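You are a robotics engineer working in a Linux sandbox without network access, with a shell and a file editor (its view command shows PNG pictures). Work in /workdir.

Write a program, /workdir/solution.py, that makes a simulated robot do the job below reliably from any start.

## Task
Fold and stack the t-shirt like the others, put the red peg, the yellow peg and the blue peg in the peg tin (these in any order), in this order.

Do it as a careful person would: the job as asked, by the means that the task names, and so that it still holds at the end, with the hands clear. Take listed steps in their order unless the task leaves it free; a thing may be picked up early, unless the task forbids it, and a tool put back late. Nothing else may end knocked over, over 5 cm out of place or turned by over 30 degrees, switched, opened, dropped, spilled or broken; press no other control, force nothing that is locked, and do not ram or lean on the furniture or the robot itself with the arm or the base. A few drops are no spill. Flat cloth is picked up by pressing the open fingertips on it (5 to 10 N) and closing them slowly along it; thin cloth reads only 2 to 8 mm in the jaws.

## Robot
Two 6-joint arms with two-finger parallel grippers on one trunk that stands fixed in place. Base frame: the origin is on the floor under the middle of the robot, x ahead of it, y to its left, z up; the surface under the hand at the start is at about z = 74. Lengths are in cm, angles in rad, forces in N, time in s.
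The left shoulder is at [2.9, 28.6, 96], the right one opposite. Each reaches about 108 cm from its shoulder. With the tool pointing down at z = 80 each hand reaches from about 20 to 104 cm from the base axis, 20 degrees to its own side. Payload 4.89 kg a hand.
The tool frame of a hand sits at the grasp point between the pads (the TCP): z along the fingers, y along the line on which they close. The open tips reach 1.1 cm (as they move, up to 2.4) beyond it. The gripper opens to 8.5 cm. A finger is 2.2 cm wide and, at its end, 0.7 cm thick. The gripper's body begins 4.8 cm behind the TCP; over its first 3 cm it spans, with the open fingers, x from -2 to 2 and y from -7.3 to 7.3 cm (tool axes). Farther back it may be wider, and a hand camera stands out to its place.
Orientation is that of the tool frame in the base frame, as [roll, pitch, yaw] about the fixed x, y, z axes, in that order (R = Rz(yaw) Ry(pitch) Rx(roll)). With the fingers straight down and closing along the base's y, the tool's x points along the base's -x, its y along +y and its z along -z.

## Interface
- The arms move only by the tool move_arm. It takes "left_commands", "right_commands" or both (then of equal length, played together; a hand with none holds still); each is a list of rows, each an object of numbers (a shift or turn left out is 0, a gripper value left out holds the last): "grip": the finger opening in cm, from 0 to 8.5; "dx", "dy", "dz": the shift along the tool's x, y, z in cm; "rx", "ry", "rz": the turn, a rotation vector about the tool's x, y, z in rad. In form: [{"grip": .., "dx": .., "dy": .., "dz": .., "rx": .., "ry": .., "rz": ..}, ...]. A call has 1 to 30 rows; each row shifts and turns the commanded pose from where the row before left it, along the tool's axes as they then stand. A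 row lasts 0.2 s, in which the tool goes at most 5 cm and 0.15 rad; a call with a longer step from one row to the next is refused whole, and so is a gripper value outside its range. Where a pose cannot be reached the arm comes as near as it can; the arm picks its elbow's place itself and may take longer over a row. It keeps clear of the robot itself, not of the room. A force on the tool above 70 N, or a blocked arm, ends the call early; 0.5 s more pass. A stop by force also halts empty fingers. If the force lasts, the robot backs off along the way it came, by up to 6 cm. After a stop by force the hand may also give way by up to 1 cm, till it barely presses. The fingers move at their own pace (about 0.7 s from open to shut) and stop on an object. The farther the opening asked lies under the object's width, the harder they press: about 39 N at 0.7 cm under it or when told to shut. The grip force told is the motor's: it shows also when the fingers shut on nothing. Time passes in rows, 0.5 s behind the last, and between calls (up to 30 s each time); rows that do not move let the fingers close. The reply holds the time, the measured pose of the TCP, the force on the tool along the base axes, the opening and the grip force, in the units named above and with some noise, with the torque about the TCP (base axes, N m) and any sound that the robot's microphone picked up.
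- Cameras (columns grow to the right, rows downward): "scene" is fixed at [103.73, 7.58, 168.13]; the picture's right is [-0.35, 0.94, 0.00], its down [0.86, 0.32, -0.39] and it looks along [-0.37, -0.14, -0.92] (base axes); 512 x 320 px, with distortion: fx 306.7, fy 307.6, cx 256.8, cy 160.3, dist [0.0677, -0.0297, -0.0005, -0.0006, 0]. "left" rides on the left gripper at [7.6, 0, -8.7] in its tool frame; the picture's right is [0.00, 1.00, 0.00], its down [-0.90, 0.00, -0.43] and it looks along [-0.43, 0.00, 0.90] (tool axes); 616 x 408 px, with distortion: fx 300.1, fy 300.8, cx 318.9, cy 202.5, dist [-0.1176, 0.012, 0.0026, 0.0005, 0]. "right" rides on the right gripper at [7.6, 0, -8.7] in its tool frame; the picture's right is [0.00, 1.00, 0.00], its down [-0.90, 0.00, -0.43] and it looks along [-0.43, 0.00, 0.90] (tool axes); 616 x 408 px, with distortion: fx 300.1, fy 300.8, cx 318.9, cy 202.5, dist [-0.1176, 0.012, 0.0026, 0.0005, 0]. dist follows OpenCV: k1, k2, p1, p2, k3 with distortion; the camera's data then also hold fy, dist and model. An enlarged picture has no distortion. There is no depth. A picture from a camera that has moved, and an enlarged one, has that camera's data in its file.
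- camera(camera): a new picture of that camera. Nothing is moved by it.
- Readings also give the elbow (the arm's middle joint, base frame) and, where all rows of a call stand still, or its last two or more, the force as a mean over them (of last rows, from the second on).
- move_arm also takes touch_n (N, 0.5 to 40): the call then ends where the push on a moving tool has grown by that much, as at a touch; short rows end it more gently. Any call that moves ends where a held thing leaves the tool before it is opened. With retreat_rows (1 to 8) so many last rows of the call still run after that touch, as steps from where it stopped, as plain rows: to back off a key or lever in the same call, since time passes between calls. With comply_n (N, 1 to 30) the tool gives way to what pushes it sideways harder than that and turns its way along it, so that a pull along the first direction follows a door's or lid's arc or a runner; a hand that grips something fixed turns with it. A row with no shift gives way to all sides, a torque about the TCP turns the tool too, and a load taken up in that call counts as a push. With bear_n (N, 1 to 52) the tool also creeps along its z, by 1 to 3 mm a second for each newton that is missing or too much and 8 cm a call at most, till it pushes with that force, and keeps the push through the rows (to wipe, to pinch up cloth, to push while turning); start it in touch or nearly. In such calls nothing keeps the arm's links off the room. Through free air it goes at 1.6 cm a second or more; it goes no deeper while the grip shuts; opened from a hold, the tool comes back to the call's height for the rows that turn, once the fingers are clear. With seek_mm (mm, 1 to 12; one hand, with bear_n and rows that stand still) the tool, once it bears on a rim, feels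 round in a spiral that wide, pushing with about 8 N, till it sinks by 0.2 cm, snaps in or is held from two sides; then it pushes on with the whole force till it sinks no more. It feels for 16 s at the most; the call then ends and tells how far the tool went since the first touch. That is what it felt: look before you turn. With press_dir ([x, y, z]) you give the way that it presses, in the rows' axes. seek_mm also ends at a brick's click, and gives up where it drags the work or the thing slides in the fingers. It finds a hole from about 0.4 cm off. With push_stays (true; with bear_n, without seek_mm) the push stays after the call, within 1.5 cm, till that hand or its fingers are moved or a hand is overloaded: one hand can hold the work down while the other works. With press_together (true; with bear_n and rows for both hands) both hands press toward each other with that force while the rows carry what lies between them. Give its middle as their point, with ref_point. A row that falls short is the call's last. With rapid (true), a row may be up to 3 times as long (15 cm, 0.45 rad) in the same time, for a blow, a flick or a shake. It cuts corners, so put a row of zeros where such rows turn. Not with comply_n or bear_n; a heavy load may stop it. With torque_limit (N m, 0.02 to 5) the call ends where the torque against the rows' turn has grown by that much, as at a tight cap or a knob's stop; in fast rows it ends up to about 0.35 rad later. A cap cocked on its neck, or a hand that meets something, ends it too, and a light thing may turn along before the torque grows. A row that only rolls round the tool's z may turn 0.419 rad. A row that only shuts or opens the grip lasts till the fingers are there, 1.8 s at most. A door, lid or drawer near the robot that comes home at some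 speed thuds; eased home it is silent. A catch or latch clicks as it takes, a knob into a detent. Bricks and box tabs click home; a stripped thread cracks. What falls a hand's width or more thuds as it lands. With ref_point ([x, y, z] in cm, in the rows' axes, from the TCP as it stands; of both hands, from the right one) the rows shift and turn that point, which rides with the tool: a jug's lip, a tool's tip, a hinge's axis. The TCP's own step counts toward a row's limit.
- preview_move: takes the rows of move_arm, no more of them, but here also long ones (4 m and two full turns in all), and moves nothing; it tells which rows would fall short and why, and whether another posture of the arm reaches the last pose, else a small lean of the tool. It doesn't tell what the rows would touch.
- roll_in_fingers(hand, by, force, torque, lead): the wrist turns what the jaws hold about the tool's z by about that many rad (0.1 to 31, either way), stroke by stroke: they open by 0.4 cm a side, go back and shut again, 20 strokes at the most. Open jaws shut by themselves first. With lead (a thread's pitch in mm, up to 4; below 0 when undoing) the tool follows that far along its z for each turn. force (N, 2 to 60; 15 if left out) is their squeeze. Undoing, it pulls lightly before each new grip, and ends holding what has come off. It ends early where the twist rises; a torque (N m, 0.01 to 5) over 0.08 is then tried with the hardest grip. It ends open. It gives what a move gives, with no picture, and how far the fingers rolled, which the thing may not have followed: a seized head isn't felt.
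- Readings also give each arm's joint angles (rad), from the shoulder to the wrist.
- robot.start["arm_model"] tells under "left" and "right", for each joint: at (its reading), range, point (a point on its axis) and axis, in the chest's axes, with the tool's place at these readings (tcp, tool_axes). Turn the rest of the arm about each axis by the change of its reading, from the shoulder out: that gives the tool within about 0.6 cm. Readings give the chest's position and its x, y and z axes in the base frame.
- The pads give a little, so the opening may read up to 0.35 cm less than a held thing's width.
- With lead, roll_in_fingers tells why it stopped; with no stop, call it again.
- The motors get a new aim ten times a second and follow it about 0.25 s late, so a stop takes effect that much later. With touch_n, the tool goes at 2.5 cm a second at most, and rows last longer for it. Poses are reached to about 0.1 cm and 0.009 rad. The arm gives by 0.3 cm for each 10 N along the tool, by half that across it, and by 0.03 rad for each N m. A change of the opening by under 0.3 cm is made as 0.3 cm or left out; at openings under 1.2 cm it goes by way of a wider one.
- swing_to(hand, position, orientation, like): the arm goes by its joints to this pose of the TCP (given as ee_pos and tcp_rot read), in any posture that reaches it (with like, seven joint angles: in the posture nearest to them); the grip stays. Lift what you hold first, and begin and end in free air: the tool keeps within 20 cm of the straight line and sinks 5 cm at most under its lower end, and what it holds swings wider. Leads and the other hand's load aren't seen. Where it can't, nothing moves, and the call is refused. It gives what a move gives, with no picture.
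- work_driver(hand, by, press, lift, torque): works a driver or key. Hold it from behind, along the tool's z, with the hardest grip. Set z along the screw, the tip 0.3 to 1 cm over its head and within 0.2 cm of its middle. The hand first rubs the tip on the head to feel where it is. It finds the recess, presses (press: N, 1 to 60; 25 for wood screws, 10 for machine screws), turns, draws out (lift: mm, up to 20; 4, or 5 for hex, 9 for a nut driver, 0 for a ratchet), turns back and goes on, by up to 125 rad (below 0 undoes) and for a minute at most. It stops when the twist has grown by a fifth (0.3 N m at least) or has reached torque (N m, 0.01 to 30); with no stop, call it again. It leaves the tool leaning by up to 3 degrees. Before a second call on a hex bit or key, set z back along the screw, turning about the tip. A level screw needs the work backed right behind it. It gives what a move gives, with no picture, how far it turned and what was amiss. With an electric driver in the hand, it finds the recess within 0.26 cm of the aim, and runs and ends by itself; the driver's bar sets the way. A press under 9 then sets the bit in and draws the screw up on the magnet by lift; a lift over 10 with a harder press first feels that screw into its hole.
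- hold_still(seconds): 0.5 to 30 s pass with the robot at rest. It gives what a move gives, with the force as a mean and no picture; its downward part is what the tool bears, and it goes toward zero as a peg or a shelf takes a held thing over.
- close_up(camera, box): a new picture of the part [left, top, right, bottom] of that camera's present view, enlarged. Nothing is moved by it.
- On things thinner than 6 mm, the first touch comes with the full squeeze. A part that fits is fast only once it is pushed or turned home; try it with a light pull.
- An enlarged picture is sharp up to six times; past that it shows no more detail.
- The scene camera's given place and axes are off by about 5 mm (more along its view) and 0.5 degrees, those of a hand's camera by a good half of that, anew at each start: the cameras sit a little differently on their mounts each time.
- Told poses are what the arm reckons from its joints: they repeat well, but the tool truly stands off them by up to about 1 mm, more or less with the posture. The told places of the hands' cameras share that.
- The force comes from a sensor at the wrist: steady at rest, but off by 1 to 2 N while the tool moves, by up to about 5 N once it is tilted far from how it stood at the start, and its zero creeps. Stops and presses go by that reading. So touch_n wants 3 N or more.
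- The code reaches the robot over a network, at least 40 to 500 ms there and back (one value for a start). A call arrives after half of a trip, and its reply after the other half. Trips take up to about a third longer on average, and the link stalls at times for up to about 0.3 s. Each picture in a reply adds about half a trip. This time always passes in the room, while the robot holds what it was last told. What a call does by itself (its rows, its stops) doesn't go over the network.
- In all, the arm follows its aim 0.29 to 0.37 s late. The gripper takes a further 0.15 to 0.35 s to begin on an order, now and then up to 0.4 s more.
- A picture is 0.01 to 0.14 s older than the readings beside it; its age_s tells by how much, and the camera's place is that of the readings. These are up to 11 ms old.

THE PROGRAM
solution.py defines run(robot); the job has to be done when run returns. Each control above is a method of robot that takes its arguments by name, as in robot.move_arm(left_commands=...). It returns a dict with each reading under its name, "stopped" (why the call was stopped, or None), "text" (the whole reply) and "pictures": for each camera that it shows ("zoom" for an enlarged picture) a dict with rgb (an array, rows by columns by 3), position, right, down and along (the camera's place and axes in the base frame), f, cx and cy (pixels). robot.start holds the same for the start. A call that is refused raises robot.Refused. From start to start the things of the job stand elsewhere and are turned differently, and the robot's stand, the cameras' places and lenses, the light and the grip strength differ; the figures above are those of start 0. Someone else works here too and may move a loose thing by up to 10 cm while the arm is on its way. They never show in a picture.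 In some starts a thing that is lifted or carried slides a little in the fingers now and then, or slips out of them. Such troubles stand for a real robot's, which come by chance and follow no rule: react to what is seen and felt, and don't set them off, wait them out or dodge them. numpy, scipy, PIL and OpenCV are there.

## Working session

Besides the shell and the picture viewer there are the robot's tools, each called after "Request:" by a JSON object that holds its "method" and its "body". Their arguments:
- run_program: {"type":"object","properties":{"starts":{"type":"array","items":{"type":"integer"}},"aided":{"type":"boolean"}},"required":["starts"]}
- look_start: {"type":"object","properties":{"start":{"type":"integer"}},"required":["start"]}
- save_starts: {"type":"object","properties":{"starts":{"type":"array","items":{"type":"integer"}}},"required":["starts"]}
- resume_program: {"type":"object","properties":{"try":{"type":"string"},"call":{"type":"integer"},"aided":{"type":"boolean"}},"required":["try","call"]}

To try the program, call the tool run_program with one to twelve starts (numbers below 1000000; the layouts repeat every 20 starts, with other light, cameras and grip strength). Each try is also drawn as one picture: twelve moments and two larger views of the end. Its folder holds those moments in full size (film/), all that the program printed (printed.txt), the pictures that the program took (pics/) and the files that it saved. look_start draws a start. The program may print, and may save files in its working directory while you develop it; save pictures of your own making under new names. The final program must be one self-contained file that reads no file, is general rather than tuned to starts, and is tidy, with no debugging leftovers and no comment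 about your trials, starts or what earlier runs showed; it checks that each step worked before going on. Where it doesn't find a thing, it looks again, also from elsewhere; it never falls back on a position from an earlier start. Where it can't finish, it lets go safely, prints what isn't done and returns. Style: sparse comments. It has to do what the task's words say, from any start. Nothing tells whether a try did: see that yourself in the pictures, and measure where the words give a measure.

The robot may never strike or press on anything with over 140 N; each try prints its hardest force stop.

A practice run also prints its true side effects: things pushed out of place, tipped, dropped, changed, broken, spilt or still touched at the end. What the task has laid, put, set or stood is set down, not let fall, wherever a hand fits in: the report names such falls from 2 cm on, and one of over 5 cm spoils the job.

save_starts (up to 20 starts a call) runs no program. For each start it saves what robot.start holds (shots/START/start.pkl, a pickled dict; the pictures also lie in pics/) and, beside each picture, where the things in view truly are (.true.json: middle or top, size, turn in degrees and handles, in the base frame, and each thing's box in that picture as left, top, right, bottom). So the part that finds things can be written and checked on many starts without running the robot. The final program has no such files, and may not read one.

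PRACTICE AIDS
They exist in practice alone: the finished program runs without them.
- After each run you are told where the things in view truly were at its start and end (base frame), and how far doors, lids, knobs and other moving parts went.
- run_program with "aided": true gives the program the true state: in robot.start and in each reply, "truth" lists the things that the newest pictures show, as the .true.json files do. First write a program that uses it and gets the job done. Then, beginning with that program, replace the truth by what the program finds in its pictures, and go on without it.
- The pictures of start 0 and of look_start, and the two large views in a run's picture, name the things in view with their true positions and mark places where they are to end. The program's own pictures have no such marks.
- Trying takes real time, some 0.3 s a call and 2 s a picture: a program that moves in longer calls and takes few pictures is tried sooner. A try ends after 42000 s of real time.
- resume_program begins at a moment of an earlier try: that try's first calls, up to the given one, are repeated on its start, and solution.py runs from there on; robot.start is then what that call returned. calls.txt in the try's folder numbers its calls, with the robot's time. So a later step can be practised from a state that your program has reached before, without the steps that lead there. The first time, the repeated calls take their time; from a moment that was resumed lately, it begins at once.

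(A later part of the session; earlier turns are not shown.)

View /workdir/v/a.png

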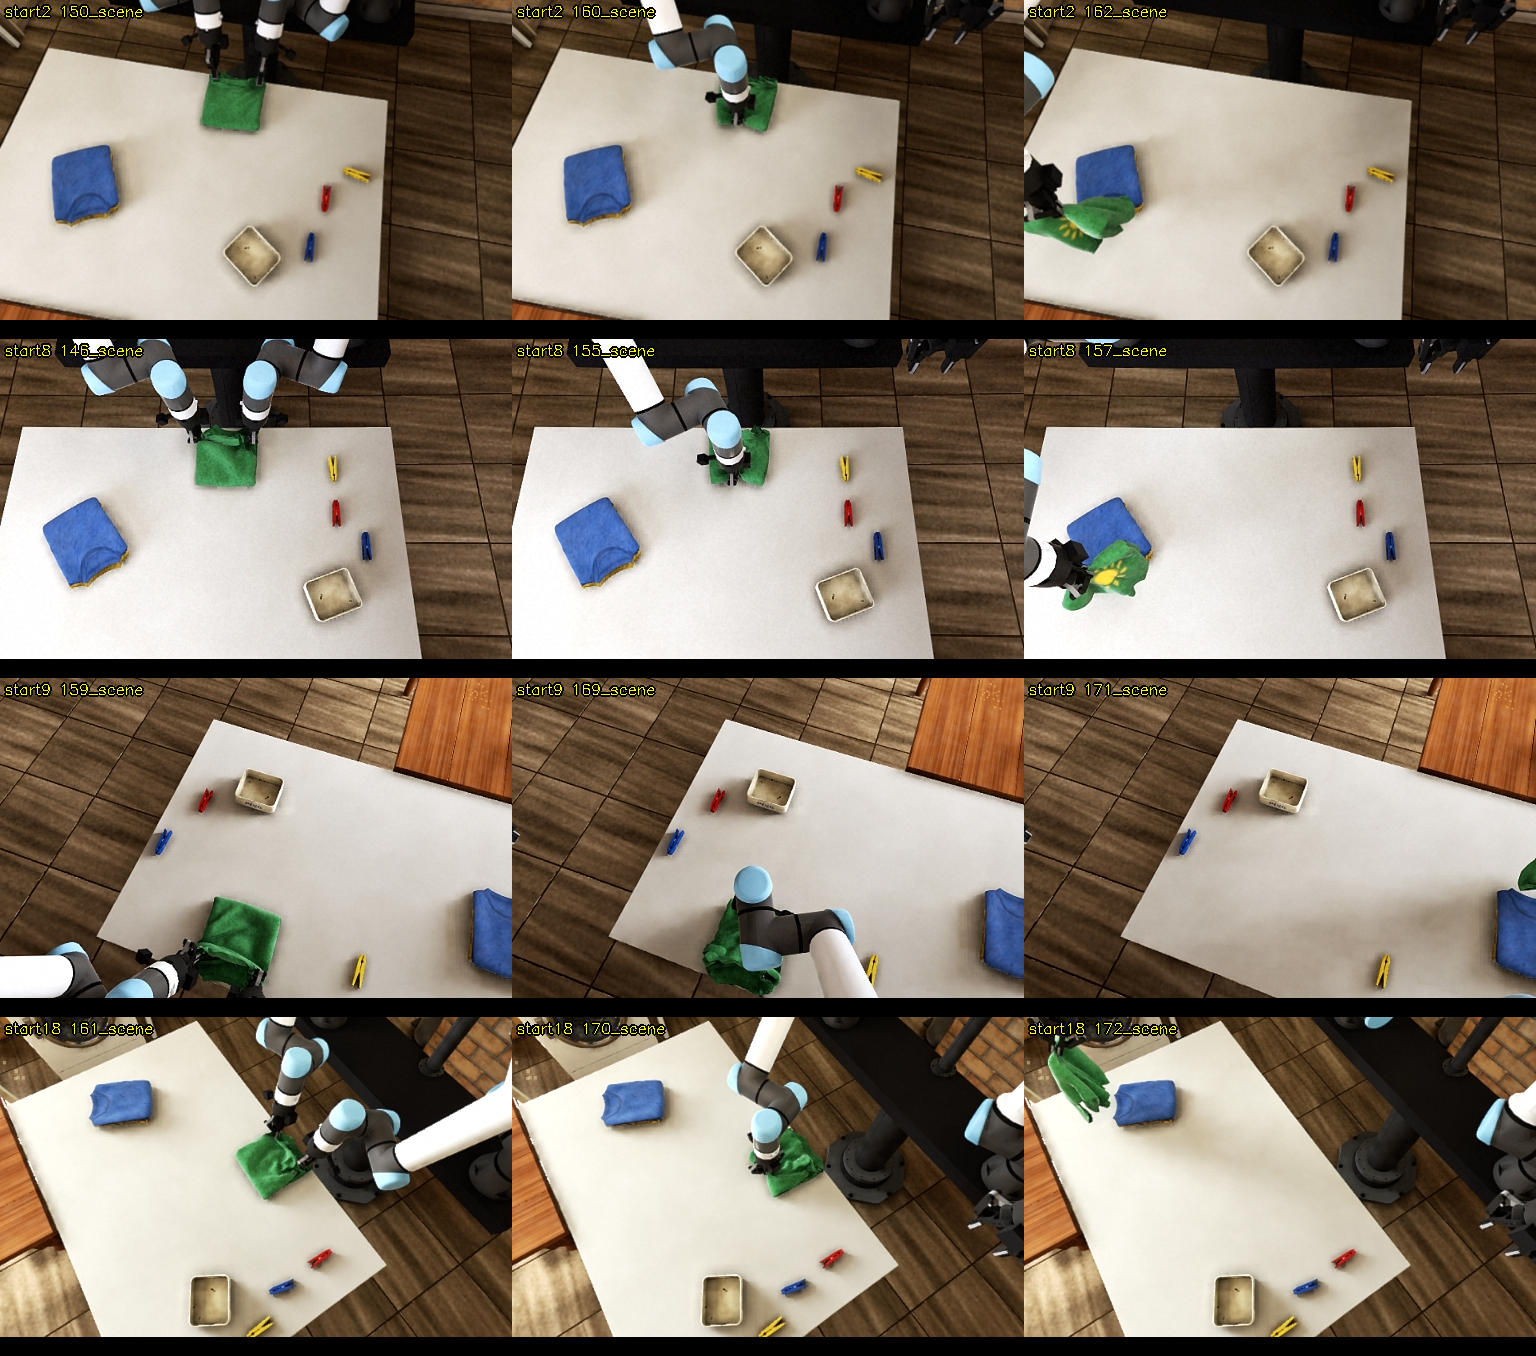

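```bash
cd /workdir; ls; ls src dev; wc -l src/*.py dev/*.py; cat dev/cfg.py; cat dev/hook.py; cat dev/build.py
```

```text
dev
pics
runs
shots
solution.py
src
start0
v
dev:
armtest.py
base.py
build.py
cfg.py
e1.py
e2.py
e3.py
hook.py
kin.py
lay.py
maps.py
mock.py
mont.py
tools.py
vt.py

src:
a_motion.py
b_vision.py
c_job.py
d_cloth.py
  207 src/a_motion.py
  315 src/b_vision.py
  294 src/c_job.py
  273 src/d_cloth.py
   28 dev/armtest.py
  179 dev/base.py
   10 dev/build.py
   10 dev/cfg.py
   25 dev/e1.py
   21 dev/e2.py
  162 dev/e3.py
   80 dev/hook.py
   26 dev/kin.py
   10 dev/lay.py
   12 dev/maps.py
  102 dev/mock.py
   14 dev/mont.py
   17 dev/tools.py
   16 dev/vt.py
 1801 total
VARIANTS={2:{},
 8:dict(hem_path=1,fold_lean=0.0,pick_gap=6,pick_bite=4),
 0:dict(tip_gap=3.0,fold_gap=3.5,fold_in=-1.0,pick_gap=4.5,pick_bite=5.2),
 1:dict(hem_path=1,fold_lean=0.7,fold_gap=2.0,pick_gap=6,pick_bite=6.5),
 9:dict(hem_path=1,tip_in=2.3,fold_gap=3.2,pick_lean=0.0),
 18:dict(tip_gap=3.0,tip_in=1.4,hem_gap=3.5,hem_in=-0.8,fold_lean=0.25)}
STOP=(900,6000)
EXTRA='''
Laundry.fill_tin = lambda self: None
'''


import time as _time
import os as _os
np.set_printoptions(precision=1, suppress=True, linewidth=220)
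_S = dict(robot=None, t0=_time.time(), n=0, last=_time.time(), pic=0)
_STARTS = %STARTS%
_VARIANTS = %VARIANTS%
_STOP = %STOP%


def _fmt(a):
    if isinstance(a, Box):
        return "Box(%.1f,%.1f %.0fdeg %.1fx%.1f top %.1f)" % (*a.centre, math.degrees(angle(a.axis)), a.length, a.width, a.top)
    if isinstance(a, dict):
        return "{" + " ".join("%s:%s" % (k, _fmt(v)) for k, v in a.items()) + "}"
    if isinstance(a, (float, np.floating)):
        return "%.2f" % a
    if isinstance(a, np.ndarray) and a.shape == (6,):
        return "[%.1f %.1f %.1f|%.2f|%.2f %.2f]" % tuple(a)
    return str(a)


def note(*a, reply=None, cloth=None):
    if a[0] == "peek":
        reply = _S["robot"].camera(camera="scene")
    s = " ".join(map(_fmt, a))
    if reply is not None:
        _S["n"] += 1
        now = _time.time()
        _S["t"] = reply.get("clock", _S.get("t", 0))
        s = "  #%d t=%.1f r=%.0f %s" % (_S["n"], _S["t"], now - _S["last"], s)
        _S["last"] = now
        if a[0] == "move":
            for h, p in a[2].items():
                e = np.array(reply[h + "_ee_pos"]) - tool_frame(p)[0]
                s += " %s(e=%.1f g=%.2f F=%s)" % (h[0], np.linalg.norm(e), reply[h + "_finger_gap"], np.round(reply[h + "_ft_force"]).astype(int))
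            if reply["stopped"]:
                s += " STOP " + reply["stopped"][:90]
            for line in reply.get("text", "").splitlines():
                if any(w in line for w in ("short", "sound", "heard", "clear of")):
                    s += " TEXT " + line[:200]
        else:
            for t in reply.get("truth") or []:
                if t["name"].startswith("green"):
                    s += " truth %s neck %s open %s top %s" % (t.get("own_corners"), t.get("neck"), t.get("lies_open"), t.get("top_z"))
    if cloth is not None:
        _S["pic"] += 1
        ims = []
        for (v, z), (rgb, seen) in list(cloth.grid.samples.items())[-2:]:
            im = np.clip(rgb[..., ::-1] * 260, 0, 255).astype(np.uint8)
            im[~seen] //= 3
            for q in cloth.grid.index(cloth.edge[::3]):
                cv2.circle(im, (int(round(q[1])), int(round(q[0]))), 0, (255, 0, 255), -1)
            ims.append(im[::-1, ::-1])
        cv2.imwrite("map%02d.png" % _S["pic"], np.hstack(ims))
        s += " map%02d" % _S["pic"]
    with open("log.txt", "a") as f:
        f.write(s + "\n")
    if _STOP and reply is not None and (_S["t"] > _STOP[0] or _time.time() - _S["t0"] > _STOP[1]):
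        raise SystemError("stop")


_run = run


def run(robot):
    _S["robot"] = robot
    here = np.r_[robot.start["left_ee_pos"], robot.start["right_ee_pos"]]
    k = int(np.argmin(np.linalg.norm(np.array(_STARTS) - here, axis=1)))
    P.update(_VARIANTS.get(k, {}))
    note("layout", k, _VARIANTS.get(k, {}))
    try:
        _run(robot)
    except SystemError:
        print("stopped by dev limit")
    except Exception:
        import traceback
        note(traceback.format_exc())
        print(traceback.format_exc()[-150:])
import sys,pickle,numpy as np,os
os.chdir('/workdir')
cfg={}
exec(open('dev/cfg.py').read(),cfg)
src=''.join(open(f'src/{n}.py').read() for n in ['a_motion','b_vision','c_job','d_cloth'])
S=[]
for n in range(20):
    s=pickle.load(open(f'shots/{n}/start.pkl','rb')); S.append([round(float(v),1) for v in list(s['left_ee_pos'])+list(s['right_ee_pos'])])
h=open('dev/hook.py').read().replace('%STARTS%',repr(S)).replace('%VARIANTS%',repr(cfg['VARIANTS'])).replace('%STOP%',repr(cfg['STOP']))
open('solution.py','w').write(src+cfg.get('EXTRA','')+h)
```

```bash
cd /workdir; cat src/a_motion.py; cat src/d_cloth.py
```

```text
"""Fold the t-shirt, lay it on the pile, then put the three pegs in their tin."""
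import itertools
import math

import cv2
import numpy as np
from scipy import ndimage, optimize
from scipy.spatial.transform import Rotation

TABLE = 74.0
HANDS = ("left", "right")
SIDE = {"left": 1, "right": -1}
OTHER = {"left": "right", "right": "left"}
OPEN = 8.5
TIP = 2.4          # shut fingertips beyond the TCP
STIFFNESS = 33.0   # N per cm along the tool
REACH = 80.0       # shoulder to first wrist joint, short of the straight arm


class GiveUp(Exception):
    pass


def unit(v):
    v = np.asarray(v, float)
    return v / max(np.linalg.norm(v), 1e-9)


def heading(a):
    return np.array([math.cos(a), math.sin(a)])


def angle(v):
    return math.atan2(v[1], v[0])


def perp(v):
    return np.array([-v[1], v[0]], float)


def wrap(a):
    return (a + math.pi) % (2 * math.pi) - math.pi


def dist(a, b):
    return float(np.linalg.norm(np.subtract(a, b)))


# A pose is [x, y, z, yaw, lean x, lean y]: the place of the shut fingertips, the turn about the
# vertical (at 0 the jaws close along y) and the way in which the fingers point off the vertical.

def pose(xy, z, yaw, lean=(0.0, 0.0)):
    return np.array([xy[0], xy[1], z, yaw, lean[0], lean[1]], float)


def raised(p, dz):
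    return p + [0, 0, dz, 0, 0, 0]


def tool_frame(p):
    c, s = math.cos(p[3]), math.sin(p[3])
    R = cv2.Rodrigues(np.array([p[5], -p[4], 0.0]))[0] @ np.array([[-c, -s, 0], [-s, c, 0], [0, 0, -1.0]])
    return p[:3] - TIP * R[:, 2], R


def pose_of(tcp, R, near_yaw):
    lean = unit(R[:2, 2]) * math.acos(np.clip(-R[2, 2], -1, 1))
    upright = cv2.Rodrigues(np.array([-lean[1], lean[0], 0.0]))[0] @ R
    yaw = near_yaw + wrap(angle(-upright[:2, 0]) - near_yaw)
    return np.r_[tcp + TIP * R[:, 2], yaw, lean]


def shoulder(hand):
    return np.array([6.0, 42.0 * SIDE[hand], 96.0])


def outward(hand, xy):
    return unit(np.asarray(xy[:2]) - shoulder(hand)[:2])


def reaches(hand, p):
    tcp, R = tool_frame(p)
    w = tcp - 24.2 * R[:, 2] - shoulder(hand)
    r = math.sqrt(max(w[0] ** 2 + w[1] ** 2 - 13.4 ** 2, 1.0))
    a = angle(w) + SIDE[hand] * math.atan2(13.4, r)
    k = np.cross(R[:, 2], [-math.sin(a), math.cos(a), 0])
    if np.linalg.norm(k) < 0.35 or abs(p[3] - a) > 2.7:
        return False
    k = unit(k)
    return 18 < math.hypot(r - 10 * k[:2] @ heading(a), w[2] - 10 * k[2]) < REACH


def leaning(hand, xy, z, yaw, lean=(0.0, 0.0)):
    """The pose, with its lean given up for one away from the shoulder as far as the reach asks for."""
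    for more in np.arange(0, 1.0, 0.025):
        p = pose(xy, z, yaw, np.multiply(lean, max(1 - 4 * more, 0)) + more * outward(hand, xy))
        if reaches(hand, p):
            break
    return p


def level(hand, xy, z, yaw, play=0.0, tilt=0.0):
    """The nearest pose in reach with both fingertips at one height, turned by play at most; or None."""
    options = itertools.product(np.arange(-play, play + 0.01, 0.1), np.arange(-0.8, 0.81, 0.05))
    for turn, lean in sorted(options, key=lambda o: 1.5 * abs(o[0]) + abs(o[1] - tilt)):
        p = pose(xy, z + 1.1 * abs(math.sin(lean)), yaw + turn, lean * heading(yaw + turn))
        if reaches(hand, p) and reaches(hand, raised(p, 8)):
            return p
    return None


def closing(hand, way, turn=0.0):
    """The easier yaw at which the jaws close along way, for a hand that is to turn by turn afterwards."""
    easy = -0.45 * SIDE[hand] - turn / 2
    return easy + wrap(2 * (angle(way) - math.pi / 2 - easy)) / 2


def backed(p, by):
    return p - np.r_[by * tool_frame(p)[1][:, 2], 0, 0, 0]


def shortfall(gap):
    """How far the fingertips stand back at this opening."""
    return 1.3 * (gap / OPEN) ** 2


def camera_axes(picture):
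    return np.array([picture["right"], picture["down"], picture["along"]], float)


class Arms:
    def __init__(self, robot):
        self.robot = robot
        self.reply = robot.start
        self.aim = {h: self.measured(h, 0.0) for h in HANDS}
        self.mounts = {}
        for h in HANDS:
            (tcp, R), picture = self.frame(h), robot.start["pictures"][h]
            self.mounts[h] = R.T @ (picture["position"] - tcp), camera_axes(picture) @ R

    def frame(self, hand):
        return (np.array(self.reply[hand + "_ee_pos"], float),
                Rotation.from_euler("xyz", self.reply[hand + "_tcp_rot"]).as_matrix())

    def measured(self, hand, near_yaw=None):
        return pose_of(*self.frame(hand), self.aim[hand][3] if near_yaw is None else near_yaw)

    def gap(self, hand):
        return self.reply[hand + "_finger_gap"]

    def look(self, hand):
        reply = self.robot.camera(camera=hand)
        note("look", hand, reply=reply)
        picture = reply["pictures"][hand]
        offset, axes = self.mounts[hand]
        R = camera_axes(picture).T @ axes
        tool = np.array(picture["position"]) - R @ offset, R
        self.aim[hand] = np.r_[pose_of(*tool, 0.0)[:3], self.aim[hand][3:]]
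        return View(picture, tool, self.gap(hand))

    def bearing(self, hand, push):
        """Takes the commanded place from the reading of a hand at rest that pushes with this force."""
        self.aim[hand] = np.r_[backed(self.measured(hand), -push / STIFFNESS)[:3], self.aim[hand][3:]]

    def move(self, *legs, **options):
        """Plays legs in turn and tells whether they ran to their end. A leg gives poses by hand, and may
        give a grip (set as it begins), a step (cm a row) and a least number of rows."""
        hands = [h for h in HANDS if any(h in leg for leg in legs)]
        here = {h: self.aim[h] for h in hands}
        track = []
        for leg in legs:
            to = {h: here[h] if leg.get(h) is None else leg[h] for h in hands}
            step = leg.get("step", 4.5)
            turn = 0.13 if step <= 4.5 else 0.36
            n = max(leg.get("rows", 1), *(math.ceil(max(
                (dist(to[h][:3], here[h][:3]) + TIP * dist(to[h][4:], here[h][4:])) / step,
                (abs(to[h][3] - here[h][3]) + dist(to[h][4:], here[h][4:])) / turn)) for h in hands))
            for i in range(1, n + 1):
                track.append({h: (here[h] + (to[h] - here[h]) * i / n,
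                                  leg.get("grip") if i == 1 and h in leg else None) for h in hands})
            here = to
        size = math.ceil(len(track) / math.ceil(len(track) / 30))
        return all(self._play(track[i:i + size], hands, options) for i in range(0, len(track), size))

    def _play(self, track, hands, options):
        args = dict(options)
        for h in hands:
            rows = args[h + "_commands"] = []
            at, R = tool_frame(self.aim[h])
            for p, grip in (t[h] for t in track):
                to, S = tool_frame(p)
                shift, turn = R.T @ (to - at), Rotation.from_matrix(R.T @ S).as_rotvec()
                if np.linalg.norm(shift) > 4.9 or np.linalg.norm(turn) > 0.147:
                    args["rapid"] = True
                rows.append(dict(zip(("dx", "dy", "dz", "rx", "ry", "rz"), map(float, np.r_[shift, turn]))))
                if grip is not None:
                    rows[-1]["grip"] = float(grip)
                at, R = to, S
        self.reply = self.robot.move_arm(**args)
        note("move", len(track), {h: track[-1][h][0] for h in hands}, reply=self.reply)
        stopped = bool(self.reply["stopped"])
        for h in hands:
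            wanted = track[-1][h][0]
            now = self.measured(h, wanted[3] if not stopped else (wanted[3] + self.aim[h][3]) / 2)
            short = dist(now[:2], wanted[:2]) > 0.8 or abs(now[2] - wanted[2]) > 2.2
            self.aim[h] = now if stopped or short else wanted
        return not stopped


X, Y = np.array([1.0, 0.0]), np.array([0.0, 1.0])
P = dict(tip_gap=3.5, tip_in=1.8, hem_gap=3.0, hem_in=0.4, hem_path=0, fold_gap=2.6, fold_in=0.3, fold_lean=0.5,
         fold_top=1.0, cross_gap=3.0, cross_top=2.2, pick_gap=5.0, pick_bite=4.0, pick_lean=0.5, drag=4.0, taut=3.5)


class Slipped(Exception):
    pass


class Laundry(Workplace):
    """The work on the t-shirt."""

    def see_shirt(self, at=None, spread=16.0):
        at = np.array([self.far - 22, self.middle]) if at is None else at
        views = []
        for _ in range(3):
            self.travel({h: leaning(h, at + (-5.0, spread * SIDE[h]), 125, 0.0) for h in HANDS})
            views += [self.arms.look(h) for h in HANDS]
            cloth = Cloth.find(Grid(at, np.array([42, 50]), 0.25), views)
            if cloth is None:
                at = self.search("the t-shirt", lambda v: Cloth.find(self.whole(), v)).centre
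                views = []
            elif len(cloth.unseen) > 30:
                at = at + 12 * unit(cloth.unseen.mean(0) - at)
            else:
                break
        if cloth is None:
            raise GiveUp("the t-shirt cannot be made out")
        note("cloth", round(cloth.area), round(cloth.print_area, 1), cloth.centre, cloth=cloth)
        return cloth

    def holding(self):
        return [h for h in HANDS if 0.06 < self.arms.gap(h) < 2.2]

    def carry(self, *legs, **options):
        if not self.arms.move(*legs, **options) and not options:
            raise Slipped

    def pinch(self, spots, gap, turn=0.0, follow=0.0, top=TABLE, tilts=None):
        """Pinches the cloth at a place for each hand, closing along the way given with it.
        With follow, the finger on that way's side stays where it is, so the cloth isn't pulled."""
        down = {h: level(h, xy, top + 0.7 - shortfall(gap), closing(h, way, turn), 0.6, (tilts or {}).get(h, 0.0))
                for h, (xy, way) in spots.items()}
        if any(p is None for p in down.values()):
            raise GiveUp("the t-shirt is out of reach")
        note("pinch", down)
        self.travel({h: raised(p, 7) for h, p in down.items()}, gap, [{**down, "step": 3.5}])
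        shut = {h: p + np.r_[follow * gap / 2 * spots[h][1], 0, 0, 0, 0] for h, p in down.items()}
        self.arms.move({**down, "rows": 4}, {**shut, "grip": 0.0}, {**shut, "rows": 2 if follow else 1}, bear_n=PRESS)
        for h in spots:
            self.arms.bearing(h, PRESS)
        note("peek")
        if any(h not in self.holding() for h in spots):
            self.release(spots)
            raise Slipped

    def release(self, hands, opening=3.6):
        here = {h: self.arms.aim[h] for h in hands}
        clear = {h: backed(p, 4) for h, p in here.items()}
        self.arms.move({**here, "grip": opening}, clear, {h: raised(p, 9) for h, p in clear.items()})

    def trail(self, hand, length):
        """Lifts the shirt by what the hand holds and lays it out across the site; gives its two ends."""
        start = np.array([self.far - 9, self.middle + 23 * SIDE[hand]])
        end = np.array([self.far - 28, self.middle - 21 * SIDE[hand]])
        p = self.arms.aim[hand]
        yaw = closing(hand, perp(end - start))
        path = [leaning(hand, start + t * (end - start), TABLE + z, yaw)
                for t, z in ((0, length), (0.42, length - 15), (0.86, 4), (1, 1.2))]
        self.carry({hand: leaning(hand, p[:2], TABLE + 0.7 * length, p[3]), "step": 6}, {hand: path[0], "step": 6},
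                   {hand: path[0], "rows": 2})
        note("peek")
        self.carry(*({hand: p, "step": 5.5} for p in path[1:]))
        self.release([hand])
        return start, end

    def lay(self, left, right, gap, path, line=Y, taut=False, way=None):
        """Lifts the shirt by two places and lays it down along a path of (x, y, height) for the hands' middle."""
        span = dist(left, right)
        turn = wrap(angle(line) - angle(left - right))
        way = perp(left - right) / span
        self.pinch({"left": (left, way), "right": (right, way)}, gap, turn)
        yaws = {h: self.arms.aim[h][3] + turn for h in HANDS}
        yaws = {h: y + wrap(2 * (angle(line) - y)) / 2 for h, y in yaws.items()}

        def both(point, span, step=4.5):
            return {**{h: leaning(h, point[:2] + SIDE[h] * span / 2 * line, TABLE + point[2], yaws[h]) for h in HANDS},
                    "step": step}

        path = np.array(path, float)
        up = {h: leaning(h, p[:2], TABLE + 0.55 * path[0, 2], p[3]) for h, p in self.arms.aim.items()}
        self.carry({**up, "step": 6}, both(path[0], span, 6), {**both(path[0], span), "rows": 2})
        if taut and span < 45:
            free = self.arms.move(both(path[0], 47, 0.5), touch_n=P["taut"])
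            if len(self.holding()) < 2:
                raise Slipped
            span = max(dist(*(self.arms.aim[h][:2] for h in HANDS)) - (0 if free else 1.5), span)
            note("span", span, free)
        note("peek")
        self.carry(*(both(point, span, 4.2) for point in path[int(not taut):]))
        self.release(HANDS)
        return [path[-1, :2] + SIDE[h] * span / 2 * line for h in HANDS]

    def lay_by_tips(self, a, b):
        a, b = sorted((tip - P["tip_in"] * way for tip, way in (a, b)), key=lambda xy: -xy[1])
        return self.lay(a, b, P["tip_gap"], [(self.far + 1, self.middle, 35), (self.far - 31, self.middle, 5),
                                             (self.far - 35, self.middle, 1.2)], taut=True)

    def hem_spots(self, hem):
        a, b, up = hem
        inward = up * (P["hem_in"] + P["hem_gap"] / 2)
        return a + 1.5 * unit(b - a) + inward, b + 1.5 * unit(a - b) + inward

    def lay_by_hem(self, left, right):
        """Draws the shirt in over the table's edge, so that it ends smooth with its collar near."""
        end, y = self.far - 2.5, self.middle
        paths = ([(end - 40, y, 44), (end - 47, y, 43), (end - 5, y, 4.5), (end, y, 1.0)],
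                 [(end - 38, y, 44), (end - 47, y, 42), (end - 46, y, 31), (end - 6, y, 4), (end, y, 1.0)])
        self.lay(left, right, P["hem_gap"], paths[P["hem_path"]])

    def turn_over(self, left, right):
        """Lays the hem down end-on, so that the hands can change corners."""
        x, y = self.far - 19, self.middle
        far, near = self.lay(left, right, P["hem_gap"], [(x, y + 14, 42), (x, y + 8, 22), (x, y - 4, 5), (x, y - 10, 1.0)], -X)[::-1]
        cloth = self.see_shirt()
        hem = cloth.hem()
        if not hem:
            hem = cloth.extreme(X - Y, far, 4)[0], cloth.extreme(-X - Y, near, 4)[0], Y
        self.lay_by_hem(*sorted(self.hem_spots(hem), key=lambda xy: -xy[0]))

    def put_down(self):
        """After a slip: lays out what one hand still holds and gives its ends, or else just lets go."""
        held = self.holding()
        note("put down", held)
        try:
            if len(held) == 1 and self.arms.aim[held[0]][2] > TABLE + 8:
                self.arms.move({OTHER[held[0]]: self.rest(OTHER[held[0]]), "step": 9})
                return self.trail(held[0], 52)
        except Slipped:
            held = self.holding()
        if held:
            self.arms.move({h: raised(self.arms.aim[h], min(TABLE + 4 - self.arms.aim[h][2], 0)) for h in held})
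        self.release(HANDS)
        return None

    def spread(self):
        """Works the shirt out until it lies smooth on its face, collar near; gives its frame and outline."""
        stage, ends, at = 0, None, self.heap.centre if self.heap else None
        for _ in range(22):
            cloth, at, self.heap = self.see_shirt(at), None, None
            hem = cloth.hem()
            try:
                if hem and abs(unit(hem[0] - hem[1])[1]) > 0.35:
                    shirt, misfit, sleeve = cloth.fit_shirt(hem)
                    note("fit", shirt, misfit, sleeve)
                    placed = dist(shirt.centre, (self.far, self.middle)) < 5 and shirt.axis[0] < -0.97
                    if placed and cloth.print_area < 2 and misfit < 1.6 and sleeve > 35:
                        return shirt, cloth
                    spots = sorted(self.hem_spots(hem), key=lambda xy: -xy[1])
                    if placed and cloth.print_area > 5:
                        self.turn_over(*spots)
                    else:
                        self.lay_by_hem(*spots)
                    stage, ends = 0, None
                elif stage < 2:
                    tip, way = cloth.farthest(ends[1] if stage else cloth.centre)
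                    hand = self.handiest(tip, (self.far - 9, self.middle - 23))
                    self.pinch({hand: (tip - P["tip_in"] * way, perp(way))}, P["tip_gap"])
                    stage, ends = stage + 1, self.trail(hand, 52 if stage else 46)
                elif stage == 2:
                    first = cloth.extreme(ends[1] - ends[0], ends[1])
                    stage, ends = 3, self.lay_by_tips(first, cloth.farthest(first[0]))
                else:
                    tip = cloth.extreme(X)
                    end = max((cloth.extreme(SIDE[h] * Y, xy, 6) for h, xy in zip(HANDS, ends)),
                              key=lambda e: dist(e[0], tip[0]))
                    stage, ends = (stage + 1) % 7, self.lay_by_tips(tip, end)
            except Slipped:
                ends = self.put_down()
                stage = 2 if ends else 0
        raise GiveUp("the t-shirt cannot be spread out")

    def fold_over(self, edges, way, line, gap, inset, top, tilts):
        """Takes places on an edge over the fold line through line, moving along way."""
        self.pinch({h: (xy + (inset + gap / 2) * way, way) for h, xy in edges.items()}, gap, follow=1.0, tilts=tilts)
        legs = []
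        for t, rise in ((0.2, 0.36), (0.5, 0.66), (1.0, 0.86), (1.5, 0.62), (1.8, 0.3), (2.0, 0.0)):
            leg = {"step": 3.0}
            for h in HANDS:
                p = self.arms.aim[h]
                radius = (line - p[:2]) @ way
                lean = p[4:] - P["fold_lean"] * t / 2 * way
                leg[h] = leaning(h, p[:2] + t * radius * way, TABLE + rise * radius + (0.4 + 0.3 * t) * top
                                 + 1.1 * abs(math.sin(p[4:] @ heading(p[3]))), p[3], lean)
            legs.append(leg)
        self.carry(*legs)
        note("peek")
        self.release(HANDS, 2.4)

    def fold_side(self, shirt, cloth, side, half):
        out = side * perp(shirt.axis)
        corner = cloth.extreme(out, shirt.at(2.0, 15 * side), 1.2)[0]
        corner = corner + (1.8 - shirt.local(corner)[0]) * shirt.axis
        sleeve = cloth.extreme(out, shirt.at(29, 24 * side), 6)[0]
        own = "left" if out[1] > 0 else "right"
        self.fold_over({OTHER[own]: sleeve - 0.8 * out, own: corner}, -out, shirt.at(0, half * side),
                       P["fold_gap"], P["fold_in"], P["fold_top"], {OTHER[own]: 0.15})

    def fold(self, shirt, cloth):
        for side in (1, -1):
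            self.fold_side(shirt, cloth, side, 9.3)
            cloth = self.see_shirt()
            local = shirt.local(cloth.points)
            note("folded side", local.min(0), local.max(0))
        strip = Box.around(cloth.points)
        strip.axis *= np.sign(strip.axis @ shirt.axis)
        note("strip", strip)
        hem = strip.moved(strip.at(-strip.length / 2))
        edges = {}
        for h in HANDS:
            spot = hem.at(0, -SIDE[h] * (strip.width / 2 - 1.8))
            edges[h] = spot + hem.axis * ((cloth.extreme(-hem.axis, spot, 1.5)[0] - spot) @ hem.axis)
        self.fold_over(edges, hem.axis, hem.at(strip.length - 21.7), P["cross_gap"], 0.4, P["cross_top"],
                       {h: 0.1 for h in HANDS})
        cloth = self.see_shirt()
        bundle = Box.around(cloth.points)
        bundle.axis *= np.sign(bundle.axis @ shirt.axis)
        note("bundle", bundle)
        return bundle

    def stack(self, bundle):
        self.see_pile()
        pile, gap, bite = self.pile, P["pick_gap"], P["pick_bite"]
        turn = wrap(angle(pile.axis) - angle(-bundle.axis))
        self.pinch({"right": (bundle.at(bite - gap / 2 - bundle.length / 2), bundle.axis)}, gap, turn, 1.0)
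        p, length = self.arms.aim["right"], bundle.length - 1.5
        yaw, end = p[3] + turn, 1.5 - bundle.length / 2
        path = [leaning("right", pile.at(end + along), pile.top + height, yaw, lean * pile.axis)
                for along, height, lean in ((length + P["drag"], length + 3, 0), (length + P["drag"] - 2, length - 1, 0),
                                            (P["drag"], 4.0, 0.8 * P["pick_lean"]), (0, 2.4, P["pick_lean"]))]
        self.carry({"right": raised(p, 4), "step": 2.5},
                   {"right": pose(p[:2] + 0.6 * length * bundle.axis, path[0][2], p[3]), "step": 4},
                   {"right": path[0]}, {"right": path[0], "rows": 3})
        note("peek")
        self.carry(*({"right": p, "step": 3} for p in path[1:]))
        self.release(["right"], 4.0)
        view = self.peer("right", pile.centre, 32)
        cloth = Cloth.find(Grid(pile.centre, 28, 0.2), [view], pile.top + 1)
        if cloth:
            local = pile.local(cloth.points)
            note("stacked", local.min(0), local.max(0), Box.around(cloth.points), cloth=cloth)

    def do_shirt(self):
        self.clear_site()
        for _ in range(3):
            try:
                return self.stack(self.fold(*self.spread()))
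            except Slipped:
                self.put_down()
        raise GiveUp("the t-shirt keeps slipping")


def run(robot):
    job = Laundry(robot)
    try:
        job.survey()
        job.do_shirt()
        job.fill_tin()
    except GiveUp as reason:
        print("Not done:", reason)
    job.travel({})
```

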